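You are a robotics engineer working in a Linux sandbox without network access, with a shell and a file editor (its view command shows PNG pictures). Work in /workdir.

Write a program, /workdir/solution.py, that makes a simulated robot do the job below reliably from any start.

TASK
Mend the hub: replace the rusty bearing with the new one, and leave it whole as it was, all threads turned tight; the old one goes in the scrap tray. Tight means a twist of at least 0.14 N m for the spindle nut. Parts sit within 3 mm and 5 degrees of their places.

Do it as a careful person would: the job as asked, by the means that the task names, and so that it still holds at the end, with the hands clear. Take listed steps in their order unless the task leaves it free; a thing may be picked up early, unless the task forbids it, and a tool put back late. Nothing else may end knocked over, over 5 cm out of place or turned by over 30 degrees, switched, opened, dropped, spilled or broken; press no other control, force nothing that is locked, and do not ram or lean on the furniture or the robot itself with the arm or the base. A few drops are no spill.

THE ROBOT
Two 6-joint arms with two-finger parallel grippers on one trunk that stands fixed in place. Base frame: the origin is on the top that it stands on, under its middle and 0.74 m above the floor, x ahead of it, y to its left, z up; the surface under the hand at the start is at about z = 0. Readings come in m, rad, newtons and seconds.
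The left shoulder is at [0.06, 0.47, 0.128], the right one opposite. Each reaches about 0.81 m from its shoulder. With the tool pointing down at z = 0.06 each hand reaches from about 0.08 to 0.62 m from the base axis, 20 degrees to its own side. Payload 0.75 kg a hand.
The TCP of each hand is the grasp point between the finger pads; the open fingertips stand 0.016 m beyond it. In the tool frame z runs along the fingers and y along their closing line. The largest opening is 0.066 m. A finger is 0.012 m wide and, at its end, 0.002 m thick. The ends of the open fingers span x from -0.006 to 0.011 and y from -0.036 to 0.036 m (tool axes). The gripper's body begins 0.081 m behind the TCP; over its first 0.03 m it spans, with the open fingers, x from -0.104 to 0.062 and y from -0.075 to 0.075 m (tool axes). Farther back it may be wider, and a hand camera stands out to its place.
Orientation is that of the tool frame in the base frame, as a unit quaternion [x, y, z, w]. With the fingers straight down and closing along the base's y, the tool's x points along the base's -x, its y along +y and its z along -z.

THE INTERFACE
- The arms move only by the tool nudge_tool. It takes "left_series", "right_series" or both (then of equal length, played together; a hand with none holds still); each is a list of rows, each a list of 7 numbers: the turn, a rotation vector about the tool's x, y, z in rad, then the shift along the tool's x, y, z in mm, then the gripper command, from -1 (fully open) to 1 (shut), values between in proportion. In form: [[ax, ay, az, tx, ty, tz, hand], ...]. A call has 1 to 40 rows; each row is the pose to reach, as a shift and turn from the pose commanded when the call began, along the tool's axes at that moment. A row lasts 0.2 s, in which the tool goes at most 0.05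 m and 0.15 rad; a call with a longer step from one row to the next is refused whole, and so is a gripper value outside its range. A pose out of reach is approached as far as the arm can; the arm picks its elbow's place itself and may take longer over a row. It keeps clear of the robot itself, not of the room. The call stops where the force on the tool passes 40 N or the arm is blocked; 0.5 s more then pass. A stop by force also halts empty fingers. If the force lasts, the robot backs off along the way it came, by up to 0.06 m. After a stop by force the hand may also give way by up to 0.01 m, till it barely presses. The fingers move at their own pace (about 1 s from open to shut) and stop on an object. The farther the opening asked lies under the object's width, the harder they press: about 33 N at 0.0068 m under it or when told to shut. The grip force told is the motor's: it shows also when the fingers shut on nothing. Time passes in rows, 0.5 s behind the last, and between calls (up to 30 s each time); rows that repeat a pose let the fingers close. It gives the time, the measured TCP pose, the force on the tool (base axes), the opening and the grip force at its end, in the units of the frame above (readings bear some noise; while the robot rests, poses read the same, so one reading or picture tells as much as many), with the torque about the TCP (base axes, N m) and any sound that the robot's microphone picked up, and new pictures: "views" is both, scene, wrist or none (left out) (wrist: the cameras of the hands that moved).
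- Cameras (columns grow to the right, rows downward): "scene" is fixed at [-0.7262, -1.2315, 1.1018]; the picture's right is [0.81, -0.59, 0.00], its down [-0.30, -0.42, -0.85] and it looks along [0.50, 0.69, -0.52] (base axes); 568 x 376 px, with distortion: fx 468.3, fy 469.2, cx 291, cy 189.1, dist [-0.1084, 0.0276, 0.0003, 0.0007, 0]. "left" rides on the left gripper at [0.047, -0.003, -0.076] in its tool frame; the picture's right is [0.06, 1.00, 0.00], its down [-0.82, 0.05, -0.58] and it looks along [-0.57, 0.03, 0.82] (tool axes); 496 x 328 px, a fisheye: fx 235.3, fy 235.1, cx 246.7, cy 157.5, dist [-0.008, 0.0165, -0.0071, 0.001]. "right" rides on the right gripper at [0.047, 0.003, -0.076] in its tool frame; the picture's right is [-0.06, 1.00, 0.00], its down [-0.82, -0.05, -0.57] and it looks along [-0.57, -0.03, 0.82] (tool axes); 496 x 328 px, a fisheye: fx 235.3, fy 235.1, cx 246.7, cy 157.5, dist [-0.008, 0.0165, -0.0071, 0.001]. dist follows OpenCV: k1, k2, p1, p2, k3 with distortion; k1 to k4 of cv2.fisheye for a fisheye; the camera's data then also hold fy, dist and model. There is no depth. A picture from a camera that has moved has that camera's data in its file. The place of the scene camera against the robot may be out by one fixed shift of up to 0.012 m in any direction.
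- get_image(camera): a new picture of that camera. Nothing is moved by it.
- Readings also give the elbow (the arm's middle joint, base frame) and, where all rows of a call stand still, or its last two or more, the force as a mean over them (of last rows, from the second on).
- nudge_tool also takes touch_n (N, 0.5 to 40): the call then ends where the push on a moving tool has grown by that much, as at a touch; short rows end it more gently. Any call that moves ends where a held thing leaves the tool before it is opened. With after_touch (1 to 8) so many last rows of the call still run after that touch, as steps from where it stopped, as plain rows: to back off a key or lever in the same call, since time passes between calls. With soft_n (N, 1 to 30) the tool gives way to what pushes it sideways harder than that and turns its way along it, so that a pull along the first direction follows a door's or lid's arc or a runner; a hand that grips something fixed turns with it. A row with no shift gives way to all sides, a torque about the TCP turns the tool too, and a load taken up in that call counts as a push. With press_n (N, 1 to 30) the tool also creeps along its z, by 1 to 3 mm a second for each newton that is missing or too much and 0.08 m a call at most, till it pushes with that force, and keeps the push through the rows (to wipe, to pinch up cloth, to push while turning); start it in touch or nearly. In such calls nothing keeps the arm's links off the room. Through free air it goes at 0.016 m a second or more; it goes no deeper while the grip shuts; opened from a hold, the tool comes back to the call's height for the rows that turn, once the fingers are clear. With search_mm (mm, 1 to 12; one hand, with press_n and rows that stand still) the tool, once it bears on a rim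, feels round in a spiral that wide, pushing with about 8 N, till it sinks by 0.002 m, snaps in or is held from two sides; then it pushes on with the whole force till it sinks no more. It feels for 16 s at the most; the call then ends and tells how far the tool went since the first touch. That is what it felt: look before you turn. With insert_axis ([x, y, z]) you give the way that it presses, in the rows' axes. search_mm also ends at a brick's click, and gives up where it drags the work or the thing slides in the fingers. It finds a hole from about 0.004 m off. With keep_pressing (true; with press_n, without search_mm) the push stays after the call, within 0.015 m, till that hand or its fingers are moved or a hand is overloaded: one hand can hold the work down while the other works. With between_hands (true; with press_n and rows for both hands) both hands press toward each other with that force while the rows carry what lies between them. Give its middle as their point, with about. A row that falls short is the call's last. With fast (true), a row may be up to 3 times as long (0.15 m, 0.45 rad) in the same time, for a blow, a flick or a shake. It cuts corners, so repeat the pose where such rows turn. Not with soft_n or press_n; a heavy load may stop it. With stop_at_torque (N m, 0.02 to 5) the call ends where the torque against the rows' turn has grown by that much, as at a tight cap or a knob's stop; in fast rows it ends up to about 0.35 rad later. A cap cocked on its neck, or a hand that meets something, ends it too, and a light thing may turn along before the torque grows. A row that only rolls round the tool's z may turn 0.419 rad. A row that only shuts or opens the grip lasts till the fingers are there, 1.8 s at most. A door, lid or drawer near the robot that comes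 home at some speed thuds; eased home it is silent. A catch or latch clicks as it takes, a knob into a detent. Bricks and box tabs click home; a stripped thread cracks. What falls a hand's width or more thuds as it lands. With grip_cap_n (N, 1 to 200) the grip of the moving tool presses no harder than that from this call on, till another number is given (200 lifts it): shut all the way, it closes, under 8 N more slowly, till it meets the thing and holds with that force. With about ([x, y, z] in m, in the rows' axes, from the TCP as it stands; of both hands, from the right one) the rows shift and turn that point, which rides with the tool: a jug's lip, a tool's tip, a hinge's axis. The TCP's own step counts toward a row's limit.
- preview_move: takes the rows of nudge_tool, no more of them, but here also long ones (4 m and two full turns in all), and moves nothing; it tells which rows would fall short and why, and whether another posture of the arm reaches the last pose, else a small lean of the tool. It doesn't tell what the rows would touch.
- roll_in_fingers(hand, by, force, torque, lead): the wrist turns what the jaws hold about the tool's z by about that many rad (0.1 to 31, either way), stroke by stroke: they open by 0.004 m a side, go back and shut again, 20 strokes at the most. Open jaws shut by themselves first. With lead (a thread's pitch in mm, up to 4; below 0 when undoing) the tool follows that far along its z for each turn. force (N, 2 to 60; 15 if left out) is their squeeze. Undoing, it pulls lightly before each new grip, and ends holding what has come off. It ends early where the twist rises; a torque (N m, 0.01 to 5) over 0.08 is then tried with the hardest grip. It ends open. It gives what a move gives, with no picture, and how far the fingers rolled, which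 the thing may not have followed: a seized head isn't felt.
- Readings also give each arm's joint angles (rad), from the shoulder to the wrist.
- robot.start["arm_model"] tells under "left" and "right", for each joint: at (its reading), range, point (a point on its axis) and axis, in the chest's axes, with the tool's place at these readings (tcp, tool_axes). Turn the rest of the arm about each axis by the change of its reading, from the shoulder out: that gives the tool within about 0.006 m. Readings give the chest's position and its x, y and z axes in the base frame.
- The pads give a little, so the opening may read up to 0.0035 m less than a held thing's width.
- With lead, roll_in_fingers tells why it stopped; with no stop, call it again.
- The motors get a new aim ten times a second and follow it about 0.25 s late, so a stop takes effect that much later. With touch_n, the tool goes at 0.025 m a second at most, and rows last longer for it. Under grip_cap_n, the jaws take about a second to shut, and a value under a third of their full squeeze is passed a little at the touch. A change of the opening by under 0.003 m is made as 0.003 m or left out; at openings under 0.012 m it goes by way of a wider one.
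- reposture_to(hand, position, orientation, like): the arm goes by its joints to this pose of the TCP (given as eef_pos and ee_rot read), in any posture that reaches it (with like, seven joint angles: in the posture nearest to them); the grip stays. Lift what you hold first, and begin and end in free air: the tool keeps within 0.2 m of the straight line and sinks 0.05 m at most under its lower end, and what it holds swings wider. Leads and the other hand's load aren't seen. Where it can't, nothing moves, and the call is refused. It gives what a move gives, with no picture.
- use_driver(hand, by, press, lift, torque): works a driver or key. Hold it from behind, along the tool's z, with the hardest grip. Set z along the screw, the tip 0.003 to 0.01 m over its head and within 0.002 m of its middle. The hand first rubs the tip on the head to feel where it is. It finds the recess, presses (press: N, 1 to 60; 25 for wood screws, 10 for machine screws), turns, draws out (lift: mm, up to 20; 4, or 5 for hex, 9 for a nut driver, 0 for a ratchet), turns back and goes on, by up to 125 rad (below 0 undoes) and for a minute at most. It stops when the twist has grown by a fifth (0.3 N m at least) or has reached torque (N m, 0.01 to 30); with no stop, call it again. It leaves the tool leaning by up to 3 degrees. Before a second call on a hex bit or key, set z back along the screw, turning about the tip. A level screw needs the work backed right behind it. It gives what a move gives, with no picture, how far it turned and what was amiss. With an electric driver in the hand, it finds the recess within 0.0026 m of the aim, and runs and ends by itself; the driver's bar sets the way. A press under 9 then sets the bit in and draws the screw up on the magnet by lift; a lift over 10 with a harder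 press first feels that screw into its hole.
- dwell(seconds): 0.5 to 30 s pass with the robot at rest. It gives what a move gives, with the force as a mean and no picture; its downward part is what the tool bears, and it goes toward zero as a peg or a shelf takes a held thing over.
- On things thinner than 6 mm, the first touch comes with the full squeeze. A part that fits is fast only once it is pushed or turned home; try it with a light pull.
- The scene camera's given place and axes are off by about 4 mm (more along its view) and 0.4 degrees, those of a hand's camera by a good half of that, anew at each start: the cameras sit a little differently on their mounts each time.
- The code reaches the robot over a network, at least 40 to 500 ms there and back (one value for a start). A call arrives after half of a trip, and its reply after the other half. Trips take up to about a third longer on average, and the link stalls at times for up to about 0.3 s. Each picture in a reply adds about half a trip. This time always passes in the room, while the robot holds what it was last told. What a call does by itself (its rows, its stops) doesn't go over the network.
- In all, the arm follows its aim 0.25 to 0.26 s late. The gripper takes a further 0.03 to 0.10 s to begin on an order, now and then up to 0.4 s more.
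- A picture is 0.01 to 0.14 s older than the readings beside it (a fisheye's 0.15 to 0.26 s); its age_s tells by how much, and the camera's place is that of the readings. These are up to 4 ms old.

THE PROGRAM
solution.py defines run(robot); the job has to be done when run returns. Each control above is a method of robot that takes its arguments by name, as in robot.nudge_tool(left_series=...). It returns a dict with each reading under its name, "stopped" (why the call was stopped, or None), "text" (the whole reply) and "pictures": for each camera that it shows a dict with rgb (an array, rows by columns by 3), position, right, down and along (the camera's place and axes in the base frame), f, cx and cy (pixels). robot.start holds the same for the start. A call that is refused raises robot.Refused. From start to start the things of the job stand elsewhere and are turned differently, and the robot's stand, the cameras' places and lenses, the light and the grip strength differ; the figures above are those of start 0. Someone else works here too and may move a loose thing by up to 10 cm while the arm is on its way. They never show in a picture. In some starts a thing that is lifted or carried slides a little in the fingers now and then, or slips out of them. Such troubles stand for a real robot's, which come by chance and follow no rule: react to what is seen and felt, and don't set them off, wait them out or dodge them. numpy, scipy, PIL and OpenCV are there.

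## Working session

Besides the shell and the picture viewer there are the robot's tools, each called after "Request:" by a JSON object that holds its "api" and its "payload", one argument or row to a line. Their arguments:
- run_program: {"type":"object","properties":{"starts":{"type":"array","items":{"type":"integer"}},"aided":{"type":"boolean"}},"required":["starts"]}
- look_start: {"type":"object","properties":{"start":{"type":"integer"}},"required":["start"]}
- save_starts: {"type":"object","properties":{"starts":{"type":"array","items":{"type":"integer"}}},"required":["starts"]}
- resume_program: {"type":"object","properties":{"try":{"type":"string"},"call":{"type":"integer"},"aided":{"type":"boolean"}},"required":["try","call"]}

Start 0 reads:
time_s: 0.0
left_eef_pos: [0.3026, 0.2894, 0.2942]
left_ee_rot: [0.0, 1.0, 0.002, -0.003]
left_contact_force: [-0.4, -0.2, -0.2]
left_torque: [-0.04, 0.0, 0.01]
left_gripper_width: 0.066
left_grasp_force: 0.1
left_joint angles: [0.641, -0.164, 0.0, 1.532, 0.0, 1.78, 0.639]
left_elbow: [0.068, 0.464, 0.4339]
right_eef_pos: [0.3002, -0.4702, 0.3267]
right_ee_rot: [0.0, 1.0, -0.001, -0.003]
right_contact_force: [-0.1, -0.2, -0.7]
right_torque: [-0.02, -0.03, -0.02]
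right_gripper_width: 0.066
right_grasp_force: 0.1
right_joint angles: [0.002, -0.337, 0.0, 1.583, -0.002, 1.902, 0.0]
right_elbow: [0.017, -0.4699, 0.431]
chest position: [-0.0001, 0.0, 0.1278]
chest axes: [[1.0, 0.0, 0.0], [0.0, 1.0, 0.0], [0.0, 0.0, 1.0]]
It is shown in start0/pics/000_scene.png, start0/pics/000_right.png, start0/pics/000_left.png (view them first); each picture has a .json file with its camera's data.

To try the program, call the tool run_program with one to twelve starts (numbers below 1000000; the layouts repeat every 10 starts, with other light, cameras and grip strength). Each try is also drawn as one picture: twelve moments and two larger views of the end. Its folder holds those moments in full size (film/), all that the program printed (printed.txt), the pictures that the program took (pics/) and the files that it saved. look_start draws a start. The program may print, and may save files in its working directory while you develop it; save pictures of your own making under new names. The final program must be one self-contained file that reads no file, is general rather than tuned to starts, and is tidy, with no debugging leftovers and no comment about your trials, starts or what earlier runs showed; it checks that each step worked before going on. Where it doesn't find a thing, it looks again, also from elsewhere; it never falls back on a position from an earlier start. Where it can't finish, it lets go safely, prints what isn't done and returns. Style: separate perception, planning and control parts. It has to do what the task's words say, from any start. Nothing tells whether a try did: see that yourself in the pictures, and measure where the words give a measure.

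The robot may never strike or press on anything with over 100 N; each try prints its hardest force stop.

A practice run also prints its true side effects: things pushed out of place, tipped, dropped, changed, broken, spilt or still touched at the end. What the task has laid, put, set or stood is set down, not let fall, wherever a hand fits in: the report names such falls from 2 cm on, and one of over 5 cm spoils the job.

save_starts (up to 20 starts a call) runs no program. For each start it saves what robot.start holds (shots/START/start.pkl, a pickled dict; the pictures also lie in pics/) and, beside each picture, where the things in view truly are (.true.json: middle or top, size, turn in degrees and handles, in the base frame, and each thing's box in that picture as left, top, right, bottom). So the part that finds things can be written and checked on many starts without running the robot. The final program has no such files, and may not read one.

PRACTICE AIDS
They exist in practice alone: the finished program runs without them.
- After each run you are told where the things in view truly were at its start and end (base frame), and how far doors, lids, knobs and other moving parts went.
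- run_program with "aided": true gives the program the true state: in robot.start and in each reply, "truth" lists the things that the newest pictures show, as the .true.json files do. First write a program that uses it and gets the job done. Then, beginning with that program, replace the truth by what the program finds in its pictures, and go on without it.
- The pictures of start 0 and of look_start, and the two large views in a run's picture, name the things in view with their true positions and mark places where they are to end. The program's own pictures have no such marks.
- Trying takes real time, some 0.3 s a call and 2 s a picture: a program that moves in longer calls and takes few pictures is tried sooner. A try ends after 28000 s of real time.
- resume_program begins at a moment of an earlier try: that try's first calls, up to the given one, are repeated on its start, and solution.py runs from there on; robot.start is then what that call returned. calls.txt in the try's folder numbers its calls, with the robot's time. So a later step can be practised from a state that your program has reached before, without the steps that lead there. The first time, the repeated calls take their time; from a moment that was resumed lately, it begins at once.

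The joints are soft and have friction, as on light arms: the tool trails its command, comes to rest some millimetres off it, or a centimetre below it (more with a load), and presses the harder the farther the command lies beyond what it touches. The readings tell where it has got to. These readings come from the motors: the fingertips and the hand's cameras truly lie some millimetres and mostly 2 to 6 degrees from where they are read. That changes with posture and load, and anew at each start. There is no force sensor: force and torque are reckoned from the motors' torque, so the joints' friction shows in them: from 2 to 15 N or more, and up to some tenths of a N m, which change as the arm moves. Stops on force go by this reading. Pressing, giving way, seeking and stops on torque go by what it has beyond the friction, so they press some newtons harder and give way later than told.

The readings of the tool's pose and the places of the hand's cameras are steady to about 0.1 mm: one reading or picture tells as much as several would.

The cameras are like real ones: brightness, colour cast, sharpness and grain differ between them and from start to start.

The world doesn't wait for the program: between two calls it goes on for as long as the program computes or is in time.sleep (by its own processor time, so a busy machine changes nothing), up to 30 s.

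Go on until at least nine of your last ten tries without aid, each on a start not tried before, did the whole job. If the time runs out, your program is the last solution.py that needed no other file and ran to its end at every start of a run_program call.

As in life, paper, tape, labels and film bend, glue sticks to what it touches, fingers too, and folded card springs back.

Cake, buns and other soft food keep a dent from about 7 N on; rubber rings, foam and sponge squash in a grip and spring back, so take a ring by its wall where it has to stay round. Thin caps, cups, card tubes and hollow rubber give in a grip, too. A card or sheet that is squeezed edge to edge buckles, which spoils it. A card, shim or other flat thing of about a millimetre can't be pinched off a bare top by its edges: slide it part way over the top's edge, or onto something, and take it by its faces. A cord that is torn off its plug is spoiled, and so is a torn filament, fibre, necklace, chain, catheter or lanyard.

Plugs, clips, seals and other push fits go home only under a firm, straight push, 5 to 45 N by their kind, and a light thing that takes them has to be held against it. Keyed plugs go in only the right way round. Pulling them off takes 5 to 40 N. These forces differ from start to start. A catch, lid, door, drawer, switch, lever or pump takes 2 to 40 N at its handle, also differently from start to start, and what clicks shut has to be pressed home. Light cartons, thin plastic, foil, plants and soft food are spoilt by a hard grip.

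```bash
cd /workdir; ls -laR . | head -50; for f in start0/pics/*.json; do echo $f; cat $f; echo; done; nproc; free -g; python3 -V
```

```text
.:
total 16
drwxr-xr-x  4 agent agent 4096 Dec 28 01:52 .
drwxr-xr-x 22 root  root  4096 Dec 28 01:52 ..
drwxr-xr-x  2 agent agent 4096 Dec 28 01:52 pics
drwxr-xr-x  3 agent agent 4096 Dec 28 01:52 start0

./pics:
total 8
drwxr-xr-x 2 agent agent 4096 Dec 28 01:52 .
drwxr-xr-x 4 agent agent 4096 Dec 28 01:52 ..

./start0:
total 12
drwxr-xr-x 3 agent agent 4096 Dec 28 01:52 .
drwxr-xr-x 4 agent agent 4096 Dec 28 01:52 ..
drwxr-xr-x 2 agent agent 4096 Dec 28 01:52 pics

./start0/pics:
total 728
drwxr-xr-x 2 agent agent   4096 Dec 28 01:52 .
drwxr-xr-x 3 agent agent   4096 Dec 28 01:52 ..
-rw-r--r-- 1 agent agent    271 Jan  1  1970 000_left.json
-rw-r--r-- 1 agent agent 193349 Jan  1  1970 000_left.png
-rw-r--r-- 1 agent agent    272 Jan  1  1970 000_right.json
-rw-r--r-- 1 agent agent 188362 Jan  1  1970 000_right.png
-rw-r--r-- 1 agent agent    277 Jan  1  1970 000_scene.json
-rw-r--r-- 1 agent agent 336241 Jan  1  1970 000_scene.png
start0/pics/000_left.json
{"position": [0.2556, 0.2859, 0.3697], "right": [-0.0591, 0.9982, 0.005], "down": [0.8196, 0.0456, 0.5711], "along": [0.5699, 0.038, -0.8208], "f": 235.3, "cx": 246.7, "cy": 157.5, "fy": 235.1, "dist": [-0.008, 0.0165, -0.0071, 0.001], "model": "fisheye", "age_s": 0.223}
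start0/pics/000_right.json
{"position": [0.2534, -0.4655, 0.403], "right": [0.0597, 0.9982, -0.0012], "down": [0.8202, -0.0483, 0.57], "along": [0.5689, -0.035, -0.8216], "f": 235.3, "cx": 246.7, "cy": 157.5, "fy": 235.1, "dist": [-0.008, 0.0165, -0.0071, 0.001], "model": "fisheye", "age_s": 0.226}
start0/pics/000_scene.json
{"position": [-0.7262, -1.2315, 1.1018], "right": [0.8099, -0.5866, 0.0], "down": [-0.3043, -0.4201, -0.855], "along": [0.5015, 0.6924, -0.5187], "f": 468.3, "cx": 291.0, "cy": 189.1, "fy": 469.2, "dist": [-0.1084, 0.0276, 0.0003, 0.0007, 0], "model": "radial", "age_s": 0.106}
2
               total        used        free      shared  buff/cache   available
Mem:               3           0           3           0           0           3
Swap:              0           0           0
Python 3.13.15
```

View /workdir/start0/pics/000_scene.png

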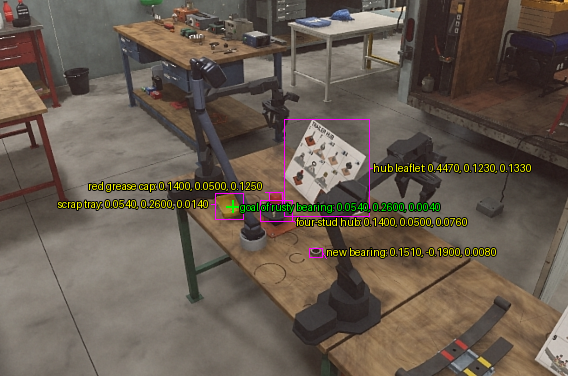

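View /workdir/start0/pics/000_right.png

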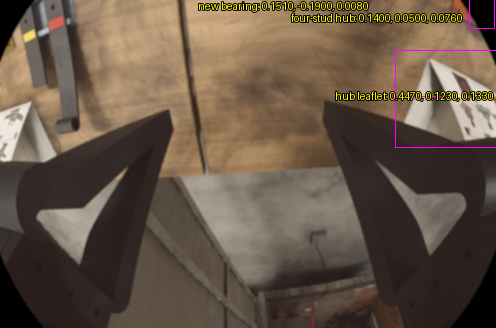

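View /workdir/start0/pics/000_left.png

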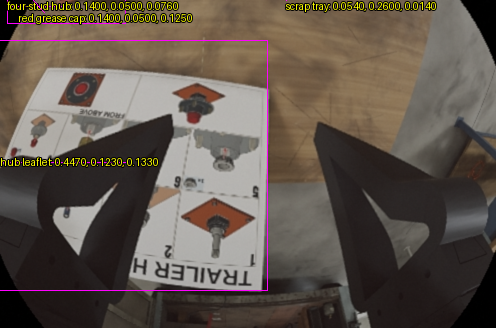

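Request:
{"api": "save_starts", "payload": {
  "starts": [0,1,2,3,4,5,6,7,8,9]
}}

```text
shots/0: start.pkl, pics/000_scene.true.json, pics/000_right.true.json, pics/000_left.true.json
shots/1: start.pkl, pics/000_scene.true.json, pics/000_right.true.json, pics/000_left.true.json
shots/2: start.pkl, pics/000_scene.true.json, pics/000_right.true.json, pics/000_left.true.json
shots/3: start.pkl, pics/000_scene.true.json, pics/000_right.true.json, pics/000_left.true.json
shots/4: start.pkl, pics/000_scene.true.json, pics/000_right.true.json, pics/000_left.true.json
shots/5: start.pkl, pics/000_scene.true.json, pics/000_right.true.json, pics/000_left.true.json
shots/6: start.pkl, pics/000_scene.true.json, pics/000_right.true.json, pics/000_left.true.json
shots/7: start.pkl, pics/000_scene.true.json, pics/000_right.true.json, pics/000_left.true.json
shots/8: start.pkl, pics/000_scene.true.json, pics/000_right.true.json, pics/000_left.true.json
shots/9: start.pkl, pics/000_scene.true.json, pics/000_right.true.json, pics/000_left.true.json
```

Request:
{"api": "look_start", "payload": {
  "start": 1
}}

```text
time_s: 0.0
left_eef_pos: [0.2846, 0.0583, 0.2919]
left_ee_rot: [0.0, 1.0, 0.006, -0.004]
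left_contact_force: [0.8, 0.7, -0.2]
left_torque: [0.0, -0.02, 0.02]
left_gripper_width: 0.0659
left_grasp_force: 0.1
left_joint angles: [1.072, 0.536, 0.0, 0.565, 0.0, 2.054, 1.07]
left_elbow: [0.158, 0.2911, 0.356]
right_eef_pos: [0.2885, -0.2061, 0.2936]
right_ee_rot: [-0.002, 1.0, -0.003, -0.004]
right_contact_force: [-0.2, -0.1, -0.8]
right_torque: [0.0, -0.05, 0.02]
right_gripper_width: 0.0659
right_grasp_force: 0.1
right_joint angles: [0.857, -0.005, 0.0, 1.358, 0.002, 1.798, 0.853]
right_elbow: [0.0979, -0.426, 0.428]
chest position: [0.0001, -0.0, 0.1281]
chest axes: [[1.0, 0.0, 0.0], [0.0, 1.0, 0.0], [0.0, 0.0, 1.0]]
pictures: runs/002_start1/pics/000_scene.png, runs/002_start1/pics/000_right.png, runs/002_start1/pics/000_left.png
```

```bash
cd /workdir; cat shots/0/pics/000_scene.true.json; echo; cat shots/0/pics/000_left.true.json; echo; python3 -c "
import pickle
for s in range(10):
    d=pickle.load(open(f'shots/{s}/start.pkl','rb'))
    if s==0:
        for k,v in d.items():
            if k!='pictures': print(k,v)
        print({k:(v if k!='rgb' else v.shape) for k,v in d['pictures']['scene'].items()})
"
python3 -c "
import json
for s in range(10):
    print(s)
    d=json.load(open(f'shots/{s}/pics/000_scene.true.json'))
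    print(json.dumps(d))
"
```

```text
{"time_s": 0.0, "things": [{"name": "new bearing", "centre": [0.151, -0.19, 0.008], "size": [0.045, 0.045, 0.016], "yaw": 143.0, "tilt": 0, "foot_top_z": [0.0, 0.016], "box": [309, 248, 322, 257]}, {"name": "four-stud hub", "centre": [0.14, 0.05, 0.076], "size": [0.126, 0.126, 0.072], "yaw": -90.0, "tilt": 0, "foot_top_z": [0.04, 0.112], "box": [260, 200, 292, 221]}, {"name": "red grease cap", "centre": [0.14, 0.05, 0.125], "size": [0.051, 0.051, 0.035], "yaw": -90.0, "tilt": 0, "foot_top_z": [0.107, 0.142], "box": [269, 192, 282, 204]}, {"name": "scrap tray", "top": [0.054, 0.26, 0.004], "size": [0.128, 0.098], "yaw": -103.0}, {"name": "hub leaflet", "centre": [0.447, 0.123, 0.133], "size": [0.42, 0.193, 0.265], "yaw": -99.0, "tilt": 0, "foot_top_z": [0.0, 0.265], "box": [284, 119, 369, 216]}, {"name": "scrap tray", "centre": [0.054, 0.26, 0.014], "size": [0.14, 0.11, 0.028], "yaw": -103.0, "tilt": 0, "foot_top_z": [0.0, 0.028], "box": [215, 193, 243, 219]}]}
{"time_s": 0.0, "things": [{"name": "new bearing", "centre": [0.151, -0.19, 0.008], "size": [0.045, 0.045, 0.016], "yaw": 143.0, "tilt": 0, "foot_top_z": [0.0, 0.016]}, {"name": "four-stud hub", "centre": [0.14, 0.05, 0.076], "size": [0.126, 0.126, 0.072], "yaw": -90.0, "tilt": 0, "foot_top_z": [0.04, 0.112], "box": [7, -92, 125, 23]}, {"name": "red grease cap", "centre": [0.14, 0.05, 0.125], "size": [0.051, 0.051, 0.035], "yaw": -90.0, "tilt": 0, "foot_top_z": [0.107, 0.142], "box": [18, -71, 71, -16]}, {"name": "scrap tray", "top": [0.054, 0.26, 0.004], "size": [0.128, 0.098], "yaw": -103.0}, {"name": "hub leaflet", "centre": [0.447, 0.123, 0.133], "size": [0.42, 0.193, 0.265], "yaw": -99.0, "tilt": 0, "foot_top_z": [0.0, 0.265], "box": [-14, 40, 267, 290]}, {"name": "scrap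 tray", "centre": [0.054, 0.26, 0.014], "size": [0.14, 0.11, 0.028], "yaw": -103.0, "tilt": 0, "foot_top_z": [0.0, 0.028], "box": [148, -109, 282, -63]}]}
stopped None
text time_s: 0.0
left_eef_pos: [0.3026, 0.2894, 0.2942]
left_ee_rot: [0.0, 1.0, 0.002, -0.003]
left_contact_force: [-0.4, -0.2, -0.2]
left_torque: [-0.04, 0.0, 0.01]
left_gripper_width: 0.066
left_grasp_force: 0.1
left_joint angles: [0.641, -0.164, 0.0, 1.532, 0.0, 1.78, 0.639]
left_elbow: [0.068, 0.464, 0.4339]
right_eef_pos: [0.3002, -0.4702, 0.3267]
right_ee_rot: [0.0, 1.0, -0.001, -0.003]
right_contact_force: [-0.1, -0.2, -0.7]
right_torque: [-0.02, -0.03, -0.02]
right_gripper_width: 0.066
right_grasp_force: 0.1
right_joint angles: [0.002, -0.337, 0.0, 1.583, -0.002, 1.902, 0.0]
right_elbow: [0.017, -0.4699, 0.431]
chest position: [-0.0001, 0.0, 0.1278]
chest axes: [[1.0, 0.0, 0.0], [0.0, 1.0, 0.0], [0.0, 0.0, 1.0]]
time_s 0.0
left_eef_pos [0.3026, 0.2894, 0.2942]
left_ee_rot [0.0, 1.0, 0.002, -0.003]
left_contact_force [-0.4, -0.2, -0.2]
left_torque [-0.04, 0.0, 0.01]
left_gripper_width 0.066
left_grasp_force 0.1
left_joint angles [0.641, -0.164, 0.0, 1.532, 0.0, 1.78, 0.639]
left_elbow [0.068, 0.464, 0.4339]
right_eef_pos [0.3002, -0.4702, 0.3267]
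right_ee_rot [0.0, 1.0, -0.001, -0.003]
right_contact_force [-0.1, -0.2, -0.7]
right_torque [-0.02, -0.03, -0.02]
right_gripper_width 0.066
right_grasp_force 0.1
right_joint angles [0.002, -0.337, 0.0, 1.583, -0.002, 1.902, 0.0]
right_elbow [0.017, -0.4699, 0.431]
chest position [-0.0001, 0.0, 0.1278]
chest axes [[1.0, 0.0, 0.0], [0.0, 1.0, 0.0], [0.0, 0.0, 1.0]]
arm_model {'left': {'at': [0.63984, -0.16371, 0.00017, 1.53257, 0.00035, 1.77954, 0.63844], 'range': [[-3.05433, 3.05433], [-1.81514, 1.22173], [0.0, 0.0], [0.03491, 3.10669], [-3.05433, 3.05433], [-1.8326, 2.19911], [-3.05433, 3.05433]], 'point': [[0.06, 0.47, -0.048], [0.06, 0.47, 0.0], [0.06, 0.47, 0.0], [0.0679, 0.4641, 0.3057], [0.2251, 0.3471, 0.3459], [0.3037, 0.2886, 0.3659], [0.3031, 0.289, 0.2612]], 'axis': [[0.0, 0.0, -1.0], [0.5971, 0.8022, 0.0], [0.0, 0.0, 0.0], [0.5971, 0.8022, 0.0], [-0.7859, 0.5849, -0.2006], [0.5971, 0.8021, -0.0004], [0.0056, -0.0038, 1.0]], 'slides': [False, False, False, False, False, False, False], 'tcp': [0.3026, 0.2894, 0.1662], 'tool_axes': [[-1.0, 0.0007, 0.0048], [0.0007, 1.0, 0.0037], [-0.0048, 0.0038, -1.0]]}, 'right': {'at': [0.00105, -0.3372, 0.0, 1.58371, -0.00175, 1.90171, -0.00035], 'range': [[-3.05433, 3.05433], [-1.81514, 1.22173], [0.0, 0.0], [0.03491, 3.10669], [-3.05433, 3.05433], [-1.8326, 2.19911], [-3.05433, 3.05433]], 'point': [[0.06, -0.47, -0.048], [0.06, -0.47, 0.0], [0.06, -0.47, 0.0], [0.0169, -0.47, 0.3028], [0.2065, -0.4699, 0.3666], [0.3013, -0.4698, 0.3984], [0.3006, -0.4699, 0.2937]], 'axis': [[0.0, 0.0, 1.0], [-0.001, 1.0, 0.0], [0.0, 0.0, 0.0], [-0.001, 1.0, 0.0], [0.9479, 0.0009, 0.3186], [-0.0004, 1.0, -0.0017], [-0.0066, -0.0017, -1.0]], 'slides': [False, False, False, False, False, False, False], 'tcp': [0.3001, -0.4701, 0.1987], 'tool_axes':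 [[-1.0, 0.0001, 0.0058], [0.0001, 1.0, -0.0017], [-0.0058, -0.0017, -1.0]]}}
{'position': array([-0.7262, -1.2315,  1.1018]), 'right': array([ 0.8099, -0.5866,  0.    ]), 'down': array([-0.3043, -0.4201, -0.855 ]), 'along': array([ 0.5015,  0.6924, -0.5187]), 'f': 468.3, 'cx': 291.0, 'cy': 189.1, 'fy': 469.2, 'dist': array([-0.1084,  0.0276,  0.0003,  0.0007,  0.    ]), 'model': 'radial', 'age_s': 0.106, 'rgb': (376, 568, 3)}
0
{"time_s": 0.0, "things": [{"name": "new bearing", "centre": [0.151, -0.19, 0.008], "size": [0.045, 0.045, 0.016], "yaw": 143.0, "tilt": 0, "foot_top_z": [0.0, 0.016], "box": [309, 248, 322, 257]}, {"name": "four-stud hub", "centre": [0.14, 0.05, 0.076], "size": [0.126, 0.126, 0.072], "yaw": -90.0, "tilt": 0, "foot_top_z": [0.04, 0.112], "box": [260, 200, 292, 221]}, {"name": "red grease cap", "centre": [0.14, 0.05, 0.125], "size": [0.051, 0.051, 0.035], "yaw": -90.0, "tilt": 0, "foot_top_z": [0.107, 0.142], "box": [269, 192, 282, 204]}, {"name": "scrap tray", "top": [0.054, 0.26, 0.004], "size": [0.128, 0.098], "yaw": -103.0}, {"name": "hub leaflet", "centre": [0.447, 0.123, 0.133], "size": [0.42, 0.193, 0.265], "yaw": -99.0, "tilt": 0, "foot_top_z": [0.0, 0.265], "box": [284, 119, 369, 216]}, {"name": "scrap tray", "centre": [0.054, 0.26, 0.014], "size": [0.14, 0.11, 0.028], "yaw": -103.0, "tilt": 0, "foot_top_z": [0.0, 0.028], "box": [215, 193, 243, 219]}]}
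1
{"time_s": 0.0, "things": [{"name": "new bearing", "centre": [0.027, -0.176, 0.008], "size": [0.045, 0.045, 0.016], "yaw": -72.0, "tilt": 0, "foot_top_z": [0.0, 0.016], "box": [312, 250, 325, 262]}, {"name": "four-stud hub", "centre": [0.14, -0.05, 0.076], "size": [0.126, 0.126, 0.072], "yaw": -90.0, "tilt": 0, "foot_top_z": [0.04, 0.112], "box": [302, 200, 338, 222]}, {"name": "red grease cap", "centre": [0.14, -0.05, 0.125], "size": [0.051, 0.051, 0.035], "yaw": -90.0, "tilt": 0, "foot_top_z": [0.107, 0.142], "box": [314, 191, 329, 205]}, {"name": "scrap tray", "top": [0.164, 0.168, 0.004], "size": [0.128, 0.098], "yaw": -91.0}, {"name": "hub leaflet", "centre": [0.416, 0.058, 0.133], "size": [0.42, 0.193, 0.265], "yaw": -98.0, "tilt": 0, "foot_top_z": [0.0, 0.265], "box": [308, 109, 399, 222]}, {"name": "scrap tray", "centre": [0.164, 0.168, 0.014], "size": [0.14, 0.11, 0.028], "yaw": -91.0, "tilt": 0, "foot_top_z": [0.0, 0.028], "box": [274, 180, 309, 209]}]}
2
{"time_s": 0.0, "things": [{"name": "new bearing", "centre": [0.181, 0.196, 0.008], "size": [0.045, 0.045, 0.016], "yaw": 2.0, "tilt": 0, "foot_top_z": [0.0, 0.016], "box": [302, 172, 313, 182]}, {"name": "four-stud hub", "centre": [0.16, 0.05, 0.076], "size": [0.126, 0.126, 0.072], "yaw": 90.0, "tilt": 0, "foot_top_z": [0.04, 0.112], "box": [271, 174, 303, 200]}, {"name": "red grease cap", "centre": [0.16, 0.05, 0.125], "size": [0.051, 0.051, 0.035], "yaw": 90.0, "tilt": 0, "foot_top_z": [0.107, 0.142], "box": [281, 172, 294, 186]}, {"name": "scrap tray", "top": [0.132, -0.114, 0.004], "size": [0.128, 0.098], "yaw": 97.0}]}
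3
{"time_s": 0.0, "things": [{"name": "new bearing", "centre": [0.212, 0.185, 0.008], "size": [0.045, 0.045, 0.016], "yaw": 31.0, "tilt": 0, "foot_top_z": [0.0, 0.016], "box": [297, 201, 306, 208]}, {"name": "four-stud hub", "centre": [0.16, 0.05, 0.076], "size": [0.126, 0.126, 0.072], "yaw": 90.0, "tilt": 0, "foot_top_z": [0.04, 0.112], "box": [267, 197, 294, 214]}, {"name": "red grease cap", "centre": [0.16, 0.05, 0.125], "size": [0.051, 0.051, 0.035], "yaw": 90.0, "tilt": 0, "foot_top_z": [0.107, 0.142], "box": [275, 190, 286, 200]}, {"name": "scrap tray", "top": [0.024, -0.187, 0.004], "size": [0.128, 0.098], "yaw": 101.0}, {"name": "scrap tray", "centre": [0.024, -0.187, 0.014], "size": [0.14, 0.11, 0.028], "yaw": 101.0, "tilt": 0, "foot_top_z": [0.0, 0.028], "box": [215, 222, 247, 248]}]}
4
{"time_s": 0.0, "things": [{"name": "new bearing", "centre": [0.132, -0.12, 0.008], "size": [0.045, 0.045, 0.016], "yaw": 32.0, "tilt": 0, "foot_top_z": [0.0, 0.016], "box": [271, 220, 288, 238]}, {"name": "four-stud hub", "centre": [0.14, 0.05, 0.076], "size": [0.126, 0.126, 0.072], "yaw": -90.0, "tilt": 0, "foot_top_z": [0.04, 0.112], "box": [192, 170, 243, 218]}, {"name": "red grease cap", "centre": [0.14, 0.05, 0.125], "size": [0.051, 0.051, 0.035], "yaw": -90.0, "tilt": 0, "foot_top_z": [0.107, 0.142], "box": [204, 176, 225, 198]}, {"name": "scrap tray", "top": [0.085, 0.246, 0.004], "size": [0.128, 0.098], "yaw": -79.0}, {"name": "hub leaflet", "centre": [0.388, 0.146, 0.133], "size": [0.42, 0.193, 0.265], "yaw": -81.0, "tilt": 0, "foot_top_z": [0.0, 0.265], "box": [138, 22, 309, 159]}, {"name": "scrap tray", "centre": [0.085, 0.246, 0.014], "size": [0.14, 0.11, 0.028], "yaw": -79.0, "tilt": 0, "foot_top_z": [0.0, 0.028], "box": [114, 167, 176, 217]}]}
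5
{"time_s": 0.0, "things": [{"name": "new bearing", "centre": [0.183, -0.159, 0.008], "size": [0.045, 0.045, 0.016], "yaw": 12.0, "tilt": 0, "foot_top_z": [0.0, 0.016], "box": [316, 248, 331, 261]}, {"name": "four-stud hub", "centre": [0.14, 0.05, 0.076], "size": [0.126, 0.126, 0.072], "yaw": -90.0, "tilt": 0, "foot_top_z": [0.04, 0.112], "box": [242, 205, 282, 232]}, {"name": "red grease cap", "centre": [0.14, 0.05, 0.125], "size": [0.051, 0.051, 0.035], "yaw": -90.0, "tilt": 0, "foot_top_z": [0.107, 0.142], "box": [253, 196, 270, 213]}, {"name": "scrap tray", "top": [0.086, 0.222, 0.004], "size": [0.128, 0.098], "yaw": -100.0}, {"name": "hub leaflet", "centre": [0.417, 0.171, 0.133], "size": [0.42, 0.193, 0.265], "yaw": -105.0, "tilt": 0, "foot_top_z": [0.0, 0.265], "box": [236, 93, 344, 220]}, {"name": "scrap tray", "centre": [0.086, 0.222, 0.014], "size": [0.14, 0.11, 0.028], "yaw": -100.0, "tilt": 0, "foot_top_z": [0.0, 0.028], "box": [189, 199, 238, 237]}]}
6
{"time_s": 0.0, "things": [{"name": "new bearing", "centre": [0.143, -0.106, 0.008], "size": [0.045, 0.045, 0.016], "yaw": 159.0, "tilt": 0, "foot_top_z": [0.0, 0.016], "box": [299, 247, 311, 256]}, {"name": "four-stud hub", "centre": [0.14, 0.05, 0.076], "size": [0.126, 0.126, 0.072], "yaw": -90.0, "tilt": 0, "foot_top_z": [0.04, 0.112], "box": [257, 212, 290, 233]}, {"name": "red grease cap", "centre": [0.14, 0.05, 0.125], "size": [0.051, 0.051, 0.035], "yaw": -90.0, "tilt": 0, "foot_top_z": [0.107, 0.142], "box": [267, 204, 280, 217]}, {"name": "scrap tray", "top": [0.069, 0.278, 0.004], "size": [0.128, 0.098], "yaw": -91.0}, {"name": "scrap tray", "centre": [0.069, 0.278, 0.014], "size": [0.14, 0.11, 0.028], "yaw": -91.0, "tilt": 0, "foot_top_z": [0.0, 0.028], "box": [201, 207, 242, 235]}, {"name": "hub leaflet",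 "centre": [0.432, 0.073, 0.133], "size": [0.42, 0.193, 0.265], "yaw": -101.0, "tilt": 0, "foot_top_z": [0.0, 0.265], "box": [270, 131, 363, 235]}]}
7
{"time_s": 0.0, "things": [{"name": "new bearing", "centre": [0.247, -0.062, 0.008], "size": [0.045, 0.045, 0.016], "yaw": 151.0, "tilt": 0, "foot_top_z": [0.0, 0.016], "box": [291, 261, 305, 271]}, {"name": "four-stud hub", "centre": [0.14, 0.05, 0.076], "size": [0.126, 0.126, 0.072], "yaw": -90.0, "tilt": 0, "foot_top_z": [0.04, 0.112], "box": [227, 228, 269, 254]}, {"name": "red grease cap", "centre": [0.14, 0.05, 0.125], "size": [0.051, 0.051, 0.035], "yaw": -90.0, "tilt": 0, "foot_top_z": [0.107, 0.142], "box": [239, 216, 256, 229]}, {"name": "scrap tray", "top": [0.178, 0.32, 0.004], "size": [0.128, 0.098], "yaw": -70.0}, {"name": "scrap tray", "centre": [0.178, 0.32, 0.014], "size": [0.14, 0.11, 0.028], "yaw": -70.0, "tilt": 0, "foot_top_z": [0.0, 0.028], "box": [209, 225, 238, 245]}, {"name": "hub leaflet", "centre": [0.427, 0.148, 0.133], "size": [0.42, 0.193, 0.265], "yaw": -85.0, "tilt": 0, "foot_top_z": [0.0, 0.265], "box": [256, 158, 374, 262]}]}
8
{"time_s": 0.0, "things": [{"name": "new bearing", "centre": [0.133, -0.157, 0.008], "size": [0.045, 0.045, 0.016], "yaw": -139.0, "tilt": 0, "foot_top_z": [0.0, 0.016], "box": [309, 258, 325, 271]}, {"name": "four-stud hub", "centre": [0.14, 0.05, 0.076], "size": [0.126, 0.126, 0.072], "yaw": -90.0, "tilt": 0, "foot_top_z": [0.04, 0.112], "box": [241, 209, 282, 235]}, {"name": "red grease cap", "centre": [0.14, 0.05, 0.125], "size": [0.051, 0.051, 0.035], "yaw": -90.0, "tilt": 0, "foot_top_z": [0.107, 0.142], "box": [253, 198, 270, 214]}, {"name": "scrap tray", "top": [0.139, 0.296, 0.004], "size": [0.128, 0.098], "yaw": -63.0}, {"name": "scrap tray", "centre": [0.139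, 0.296, 0.014], "size": [0.14, 0.11, 0.028], "yaw": -63.0, "tilt": 0, "foot_top_z": [0.0, 0.028], "box": [180, 200, 226, 226]}, {"name": "hub leaflet", "centre": [0.398, 0.047, 0.133], "size": [0.42, 0.193, 0.265], "yaw": -101.0, "tilt": 0, "foot_top_z": [0.0, 0.265], "box": [251, 115, 376, 242]}]}
9
{"time_s": 0.0, "things": [{"name": "new bearing", "centre": [0.158, -0.238, 0.008], "size": [0.045, 0.045, 0.016], "yaw": -88.0, "tilt": 0, "foot_top_z": [0.0, 0.016], "box": [374, 308, 397, 333]}, {"name": "four-stud hub", "centre": [0.14, 0.05, 0.076], "size": [0.126, 0.126, 0.072], "yaw": -90.0, "tilt": 0, "foot_top_z": [0.04, 0.112], "box": [272, 186, 331, 230]}, {"name": "red grease cap", "centre": [0.14, 0.05, 0.125], "size": [0.051, 0.051, 0.035], "yaw": -90.0, "tilt": 0, "foot_top_z": [0.107, 0.142], "box": [290, 178, 314, 202]}, {"name": "scrap tray", "top": [0.193, 0.287, 0.004], "size": [0.128, 0.098], "yaw": -74.0}, {"name": "hub leaflet", "centre": [0.393, 0.109, 0.133], "size": [0.42, 0.193, 0.265], "yaw": -90.0, "tilt": 0, "foot_top_z": [0.0, 0.265], "box": [299, 42, 478, 243]}, {"name": "scrap tray", "centre": [0.193, 0.287, 0.014], "size": [0.14, 0.11, 0.028], "yaw": -74.0, "tilt": 0, "foot_top_z": [0.0, 0.028], "box": [241, 131, 303, 179]}]}
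```

View /workdir/runs/002_start1/pics/000_scene.png

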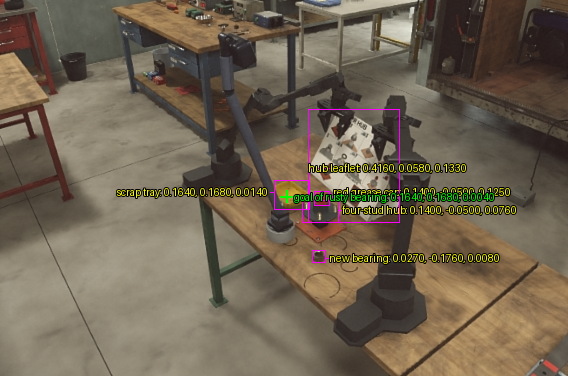

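```bash
cd /workdir; mkdir -p tmp; python3 -c "
import pickle, numpy as np, cv2, json
ims=[];
for s in range(10):
    d=pickle.load(open(f'shots/{s}/start.pkl','rb'))
    p=d['pictures']['scene']
    print(s,p['position'],p['along'],p['f'],p['rgb'].shape, d['left_eef_pos'],d['right_eef_pos'], d['chest position'], d['arm_model']['left']['point'][1], d['arm_model']['right']['point'][1])
    print('   ',{k:(v if k!='rgb' else v.shape) for k,v in d['pictures']['left'].items() if k in ('f','cx','cy','dist','model','rgb')})
    ims.append(cv2.resize(p['rgb'],(568,376)))
for k in range(2):
    a=ims[k*6:k*6+6]
    while len(a)<6:a.append(a[0]*0)
    cv2.imwrite(f'tmp/scenes{k}.png',np.vstack([np.hstack(a[:3]),np.hstack(a[3:])])[:,:,::-1])
"
```

```text
0 [-0.7262 -1.2315  1.1018] [ 0.5015  0.6924 -0.5187] 468.3 (376, 568, 3) [0.3026, 0.2894, 0.2942] [0.3002, -0.4702, 0.3267] [-0.0001, 0.0, 0.1278] [0.06, 0.47, 0.0] [0.06, -0.47, 0.0]
    {'f': 235.3, 'cx': 246.7, 'cy': 157.5, 'dist': array([-0.008 ,  0.0165, -0.0071,  0.001 ]), 'model': 'fisheye', 'rgb': (328, 496, 3)}
1 [-0.7509 -1.0563  1.0489] [ 0.5065  0.665  -0.5488] 468.3 (376, 568, 3) [0.2846, 0.0583, 0.2919] [0.2885, -0.2061, 0.2936] [0.0001, -0.0, 0.1281] [0.06, 0.47, 0.0] [0.06, -0.47, 0.0]
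    {'f': 235.3, 'cx': 246.7, 'cy': 157.5, 'dist': array([-0.008 ,  0.0165, -0.0071,  0.001 ]), 'model': 'fisheye', 'rgb': (328, 496, 3)}
2 [ 0.7497 -1.0638  1.4512] [-0.3026  0.5995 -0.7409] 468.3 (376, 568, 3) [0.2681, 0.2316, 0.3168] [0.3006, -0.4701, 0.3263] [0.0001, -0.0003, 0.128] [0.06, 0.47, 0.0] [0.06, -0.47, 0.0]
    {'f': 235.3, 'cx': 246.7, 'cy': 157.5, 'dist': array([-0.008 ,  0.0165, -0.0071,  0.001 ]), 'model': 'fisheye', 'rgb': (328, 496, 3)}
3 [ 0.9553 -1.6531  1.2644] [-0.3439  0.7875 -0.5115] 468.3 (376, 568, 3) [0.3272, 0.2615, 0.2937] [0.2834, -0.064, 0.2911] [0.0001, -0.0, 0.1281] [0.06, 0.47, 0.0] [0.06, -0.47, 0.0]
    {'f': 235.3, 'cx': 246.7, 'cy': 157.5, 'dist': array([-0.008 ,  0.0165, -0.0071,  0.001 ]), 'model': 'fisheye', 'rgb': (328, 496, 3)}
4 [-0.1126 -0.2438  1.0877] [ 0.314   0.129  -0.9406] 436.7 (376, 568, 3) [0.2834, 0.3085, 0.335] [0.3006, -0.4698, 0.3261] [0.0001, 0.0002, 0.128] [0.06, 0.47, 0.0] [0.06, -0.47, 0.0]
    {'f': 235.3, 'cx': 246.7, 'cy': 157.5, 'dist': array([-0.008 ,  0.0165, -0.0071,  0.001 ]), 'model': 'fisheye', 'rgb': (328, 496, 3)}
5 [-0.6777 -0.7124  1.0338] [ 0.6268  0.4959 -0.601 ] 468.3 (376, 568, 3) [0.3279, 0.2595, 0.2934] [0.3004, -0.4701, 0.3263] [0.0002, 0.0, 0.128] [0.06, 0.47, 0.0] [0.06, -0.47, 0.0]
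    {'f': 235.3, 'cx': 246.7, 'cy': 157.5, 'dist': array([-0.008 ,  0.0165, -0.0071,  0.001 ]), 'model': 'fisheye', 'rgb': (328, 496, 3)}
6 [-0.9573 -0.9977  1.0944] [ 0.6514  0.5734 -0.4969] 468.3 (376, 568, 3) [0.2667, 0.3657, 0.3735] [0.3004, -0.4701, 0.326] [-0.0001, -0.0001, 0.1281] [0.06, 0.47, 0.0] [0.06, -0.47, 0.0]
    {'f': 235.3, 'cx': 246.7, 'cy': 157.5, 'dist': array([-0.008 ,  0.0165, -0.0071,  0.001 ]), 'model': 'fisheye', 'rgb': (328, 496, 3)}
7 [-0.4364 -1.149   0.493 ] [ 0.4993  0.8423 -0.2031] 468.3 (376, 568, 3) [0.2787, 0.3626, 0.2944] [0.3003, -0.4701, 0.3261] [-0.0, 0.0, 0.128] [0.06, 0.47, 0.0] [0.06, -0.47, 0.0]
    {'f': 235.3, 'cx': 246.7, 'cy': 157.5, 'dist': array([-0.008 ,  0.0165, -0.0071,  0.001 ]), 'model': 'fisheye', 'rgb': (328, 496, 3)}
8 [-0.7699 -0.7337  0.8166] [ 0.7144  0.5227 -0.4651] 468.3 (376, 568, 3) [0.3176, 0.3354, 0.2942] [0.3003, -0.47, 0.3265] [0.0001, -0.0, 0.128] [0.06, 0.47, 0.0] [0.06, -0.47, 0.0]
    {'f': 235.3, 'cx': 246.7, 'cy': 157.5, 'dist': array([-0.008 ,  0.0165, -0.0071,  0.001 ]), 'model': 'fisheye', 'rgb': (328, 496, 3)}
9 [-0.2005 -0.4691  0.7841] [ 0.3458  0.594  -0.7264] 426.2 (376, 568, 3) [0.2871, 0.2078, 0.2931] [0.2813, -0.0703, 0.2917] [0.0001, 0.0, 0.1281] [0.06, 0.47, 0.0] [0.06, -0.47, 0.0]
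    {'f': 235.3, 'cx': 246.7, 'cy': 157.5, 'dist': array([-0.008 ,  0.0165, -0.0071,  0.001 ]), 'model': 'fisheye', 'rgb': (328, 496, 3)}
```

View /workdir/tmp/scenes0.png

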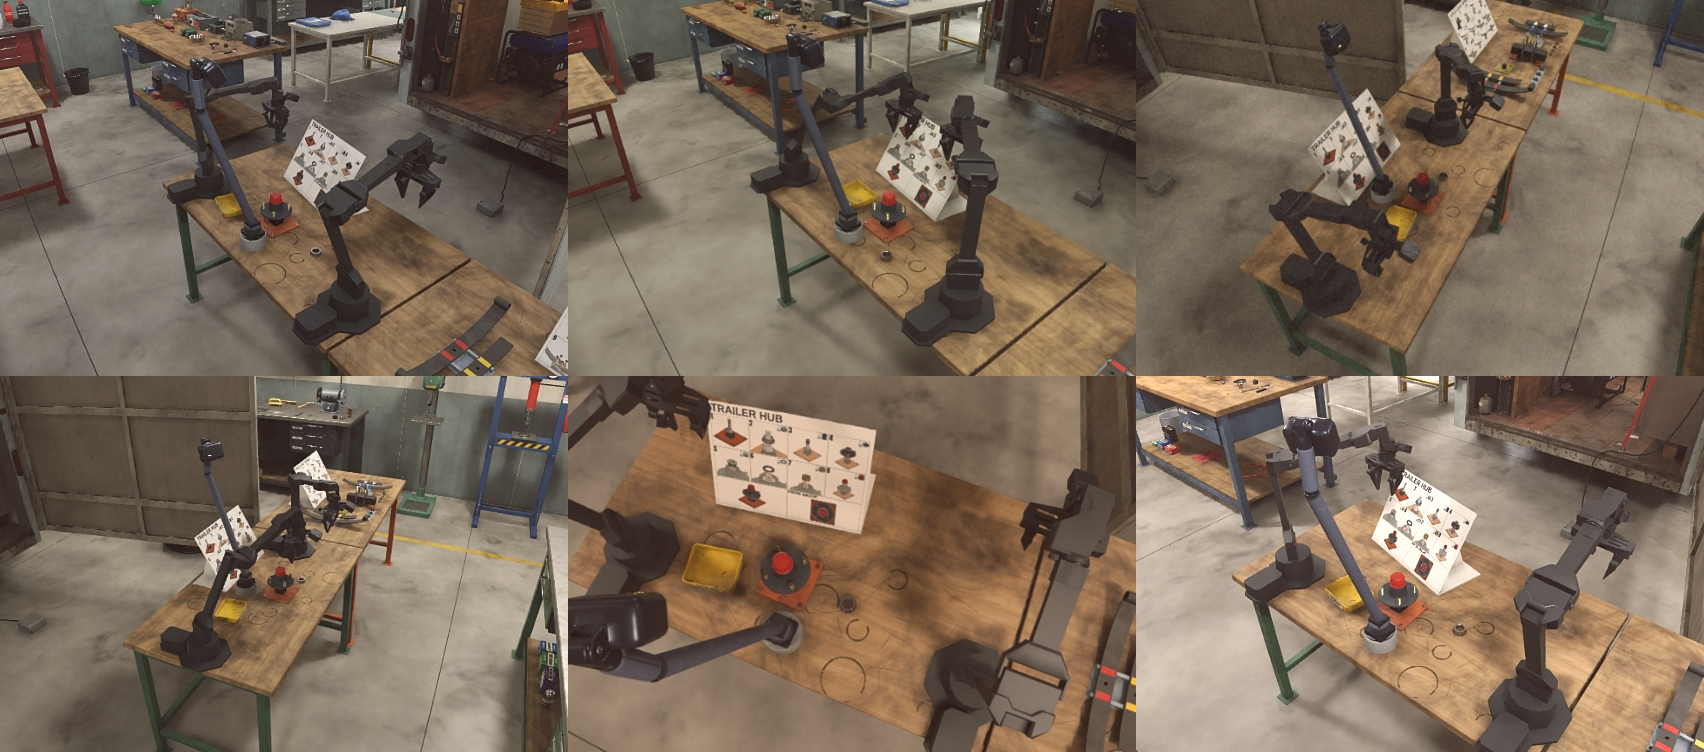

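View /workdir/tmp/scenes1.png

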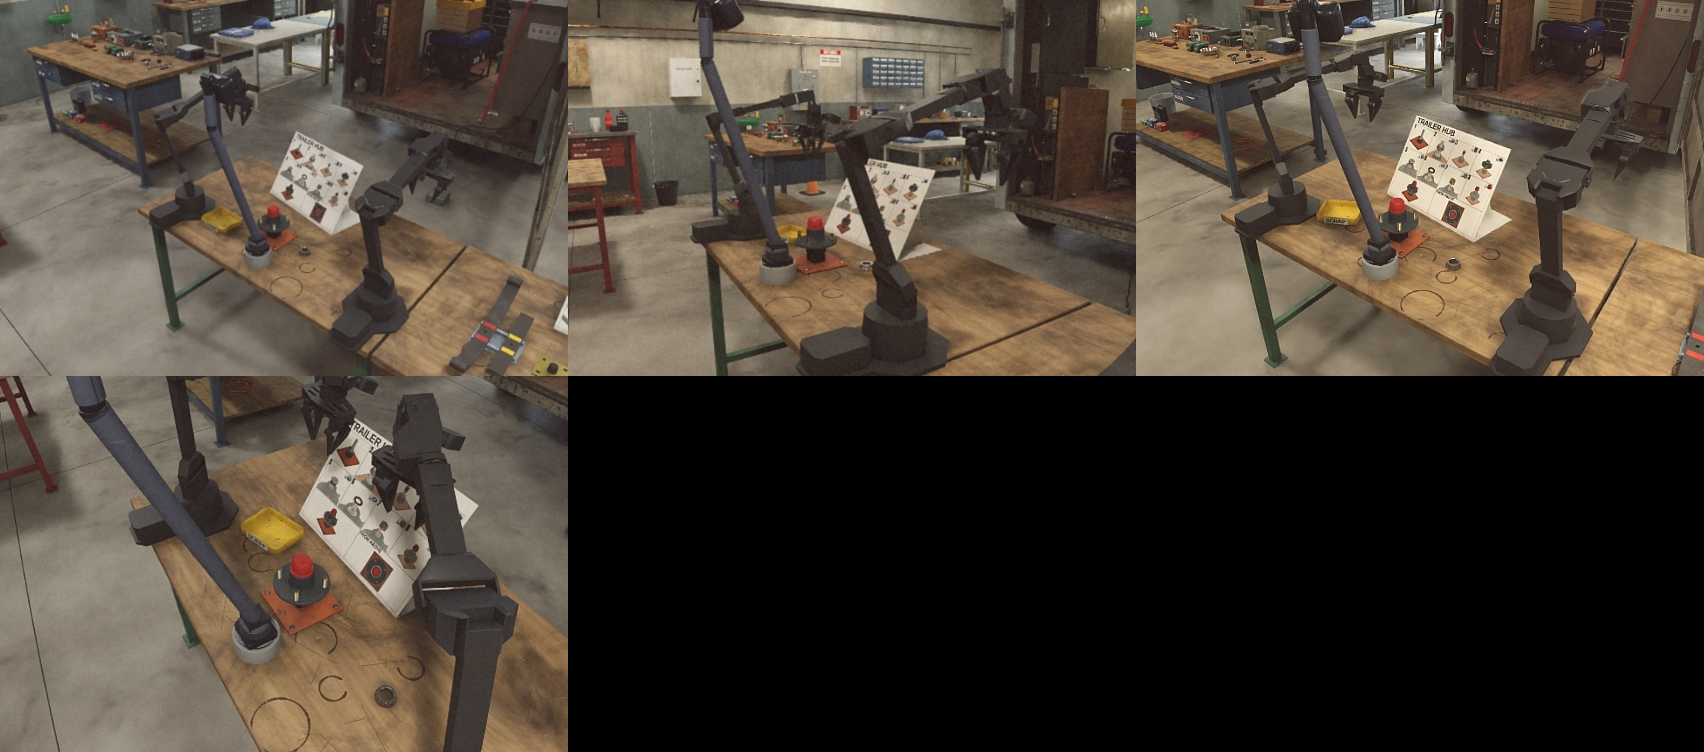

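```bash
cd /workdir; mkdir -p dev; cat > dev/base.py <<'EOF'
import numpy as np, cv2, json, pickle, time
from scipy.spatial.transform import Rotation as Rot
np.set_printoptions(precision=4, suppress=True, linewidth=200)
DOWN = Rot.from_quat([0, 1, 0, 0])
def ori(yaw=0., pitch=0.):
    return Rot.from_euler('z', yaw, degrees=True) * Rot.from_euler('y', -pitch, degrees=True) * DOWN
LOG=[]
def keep(tag, r):
    LOG.append((tag, {k:v for k,v in r.items()}))
def dump():
    pickle.dump(LOG, open('log.pkl','wb'))
class Arm:
    def __init__(s, robot, side):
        s.robot, s.side = robot, side
        s.take(robot.start)
        s.cp, s.cR = s.p.copy(), s.R
        s.g = -1. if s.w>0.064 else 1.
    def take(s, r):
        s.r = r
        if s.side+'_eef_pos' in r:
            s.p = np.array(r[s.side+'_eef_pos']); s.R = Rot.from_quat(r[s.side+'_ee_rot'])
            s.w = r[s.side+'_gripper_width']; s.F = np.array(r[s.side+'_contact_force']); s.T=np.array(r[s.side+'_torque'])
            s.q = np.array(r[s.side+'_joint angles'])
        return r
    def show(s, tag=''):
        print(tag, 't',s.r.get('time_s'), 'p',s.p,'err mm',((s.p-s.cp)*1000).round(1),'rot err',np.degrees((s.R*s.cR.inv()).as_rotvec()).round(2),'F',s.F,'T',s.T,'w',s.w,'gf',s.r.get(s.side+'_grasp_force'),'q',s.q,'stop',s.r.get('stopped'))
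    def go(s, p=None, R=None, g=None, step=0.03, rstep=0.12, hold=0, **kw):
        p = s.cp if p is None else np.array(p, float); R = s.cR if R is None else R
        if g is not None: s.g = g
        d = s.cR.inv().apply(p - s.cp); rv = (s.cR.inv()*R).as_rotvec()
        n = int(max(1, np.ceil(np.linalg.norm(d)/step), np.ceil(np.linalg.norm(rv)/rstep)))
        n = min(n, 40-hold)
        rows = [[*(rv*k/n), *(d*1000*k/n), s.g] for k in range(1, n+1)]
        rows += [rows[-1]]*hold
        rows = [[float(x) for x in r] for r in rows]
        r = s.take(s.robot.nudge_tool(**{s.side+'_series': rows}, **kw))
        s.cp, s.cR = p, R
        if r['stopped']:
            print('STOPPED', r['stopped'])
            s.cp, s.cR = s.p.copy(), s.R
        return r
    def pic(s, tag=''):
        r = s.robot.get_image(camera=s.side)
        keep(tag, {**s.r, **r})
        return r
EOF
cat > dev/e1.py <<'EOF'
def run(robot):
    L = Arm(robot,'left')
    print(robot.start.get('truth'))
    L.go([0.2,0.25,0.30], ori(0,0)); L.show()
    for p,yaw,pitch in [([0.2,0.15,0.28],-9,30),([0.27,0.25,0.26],-9,45),([0.26,0.15,0.26],-9,45),([0.25,0.05,0.26],-9,45),([0.25,0.05,0.19],-9,45),([0.26,0.15,0.19],-9,45),([0.27,0.25,0.19],-9,45)]:
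        r=L.go(p, ori(yaw,pitch),hold=2); L.show()
        r=L.pic()
    print(r['text']); print(r.keys())
    L.go([0.2,0.2,0.3], ori(-60,0)); L.show(); L.pic()
    L.go([0.14,0.07,0.22], ori(-80,0)); L.show(); L.pic()
    L.go([0.14,0.05,0.18], ori(-80,0)); L.show(); L.pic()
    print(L.r['text'])
    dump()
EOF
cat dev/base.py dev/e1.py > solution.py
```

```text
(no output)
```

Request:
{"api": "run_program", "payload": {
  "starts": [0],
  "aided": true
}}

```text
start 0: the program ran to its end; ended at 26 s after 21 calls; force stops 0; side effects: none; picture: runs/003_start0/film.png
truly, at the start (base frame, m): new bearing middle [0.151, -0.19, 0.008], turned 143.0 degrees; four-stud hub middle [0.14, 0.05, 0.076], turned -90.0 degrees; red grease cap middle [0.14, 0.05, 0.125], turned -90.0 degrees; scrap tray top [0.054, 0.26, 0.004], turned -103.0 degrees; hub leaflet middle [0.447, 0.123, 0.133], turned -99.0 degrees; scrap tray middle [0.054, 0.26, 0.014], turned -103.0 degrees
truly, at the end (base frame, m): new bearing middle [0.151, -0.19, 0.008], turned 143.0 degrees; four-stud hub middle [0.14, 0.05, 0.076], turned -90.0 degrees; red grease cap middle [0.14, 0.05, 0.125], turned -90.0 degrees; scrap tray top [0.054, 0.26, 0.004], turned -103.0 degrees; scrap tray middle [0.054, 0.26, 0.014], turned -103.0 degrees; hub leaflet middle [0.447, 0.123, 0.133], turned -99.0 degrees
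 -0.735  1.187  1.255] stop None
 t 8.8 p [0.2596 0.1513 0.2605] err mm [-0.4  1.3  0.5] rot err [ 0.02 -0.06 -0.05] F [-0.1  9.8 -5.5] T [-0.29  0.12 -0.22] w 0.066 gf 0.1 q [ 1.372 -0.182  0.     1.861 -0.777  1.243  1.391] stop None
 t 11.2 p [0.2482 0.0518 0.2586] err mm [-1.8  1.8 -1.4] rot err [-0.09 -0.41  0.16] F [ 0.4 12.9 -6. ] T [-0.27 -0.02 -0.22] w 0.066 gf 0.1 q [ 1.45   0.136  0.     1.494 -0.78   1.333  1.417] stop None
 t 13.4 p [0.2485 0.0512 0.1948] err mm [-1.5  1.2  4.8] rot err [-0.46 -0.38  0.14] F [-1.1 -1.5  5.8] T [0.27 0.04 0.26] w 0.066 gf 0.0 q [ 1.45   0.169  0.     1.665 -0.829  1.187  1.576] stop None
 t 15.8 p [0.2588 0.1476 0.1827] err mm [-1.2 -2.4 -7.3] rot err [1.09 0.01 0.39] F [  1.4 -12.2   0.5] T [0.23 0.07 0.34] w 0.066 gf 0.0 q [ 1.379 -0.098  0.     2.037 -0.855  1.086  1.592] stop None
 t 18.2 p [0.271  0.2493 0.1887] err mm [ 1.  -0.7 -1.3] rot err [ 0.65 -0.21  0.21] F [  2.2 -11.6   1.8] T [ 0.26 -0.1   0.25] w 0.066 gf 0.1 q [ 1.232 -0.433  0.     2.327 -0.838  1.005  1.454] stop None
taken
dict_keys(['stopped', 'text', 'taken', 'truth', 'pictures'])
 t 21.4 p [0.199  0.2014 0.2995] err mm [-1.   1.4 -0.5] rot err [-0.09 -0.61  0.1 ] F [-5.2  7.6 -7.6] T [-0.19 -0.18  0.03] w 0.066 gf 0.0 q [ 1.1   -0.169  0.     1.518 -0.01   1.785  0.051] stop None
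 t 24.0 p [0.1393 0.0738 0.2187] err mm [-0.7  3.8 -1.3] rot err [ 0.69 -0.43  0.39] F [-1.8 11.3 -3.7] T [0.39 0.   0.03] w 0.066 gf 0.1 q [ 1.379  0.159  0.     1.401 -0.01   1.593 -0.01 ] stop None
 t 25.6 p [0.1417 0.0503 0.1846] err mm [1.7 0.3 4.6] rot err [-0.27 -0.67 -0.02] F [ 1.3 -1.8  5.1] T [0.32 0.04 0.02] w 0.066 gf 0.1 q [ 1.384  0.232  0.     1.412 -0.01   1.491 -0.012] stop None
time_s: 25.6
left_eef_pos: [0.1417, 0.0503, 0.1846]
left_ee_rot: [0.643, 0.766, 0.002, 0.006]
left_contact_force: [1.3, -1.8, 5.1]
left_torque: [0.32, 0.04, 0.02]
left_gripper_width: 0.066
left_grasp_force: 0.1
left_joint angles: [1.384, 0.232, 0.0, 1.412, -0.01, 1.491, -0.012]
left_elbow: [0.0839, 0.3449, 0.4059]
right_eef_pos: [0.3, -0.4698, 0.3266]
right_ee_rot: [0.0, 1.0, 0.0, -0.003]
right_contact_force: [0.3, 0.8, 0.1]
right_torque: [-0.03, 0.03, 0.0]
right_gripper_width: 0.066
right_grasp_force: 0.1
right_joint angles: [0.002, -0.339, 0.0, 1.585, 0.0, 1.902, 0.0]
right_elbow: [0.017, -0.4699, 0.431]
left joints allow a turn about the tool's z of: [2.967, -2.967]
chest position: [-0.0001, 0.0, 0.1278]
chest axes: [[1.0, 0.0, 0.0], [0.0, 1.0, 0.0], [0.0, 0.0, 1.0]]
```

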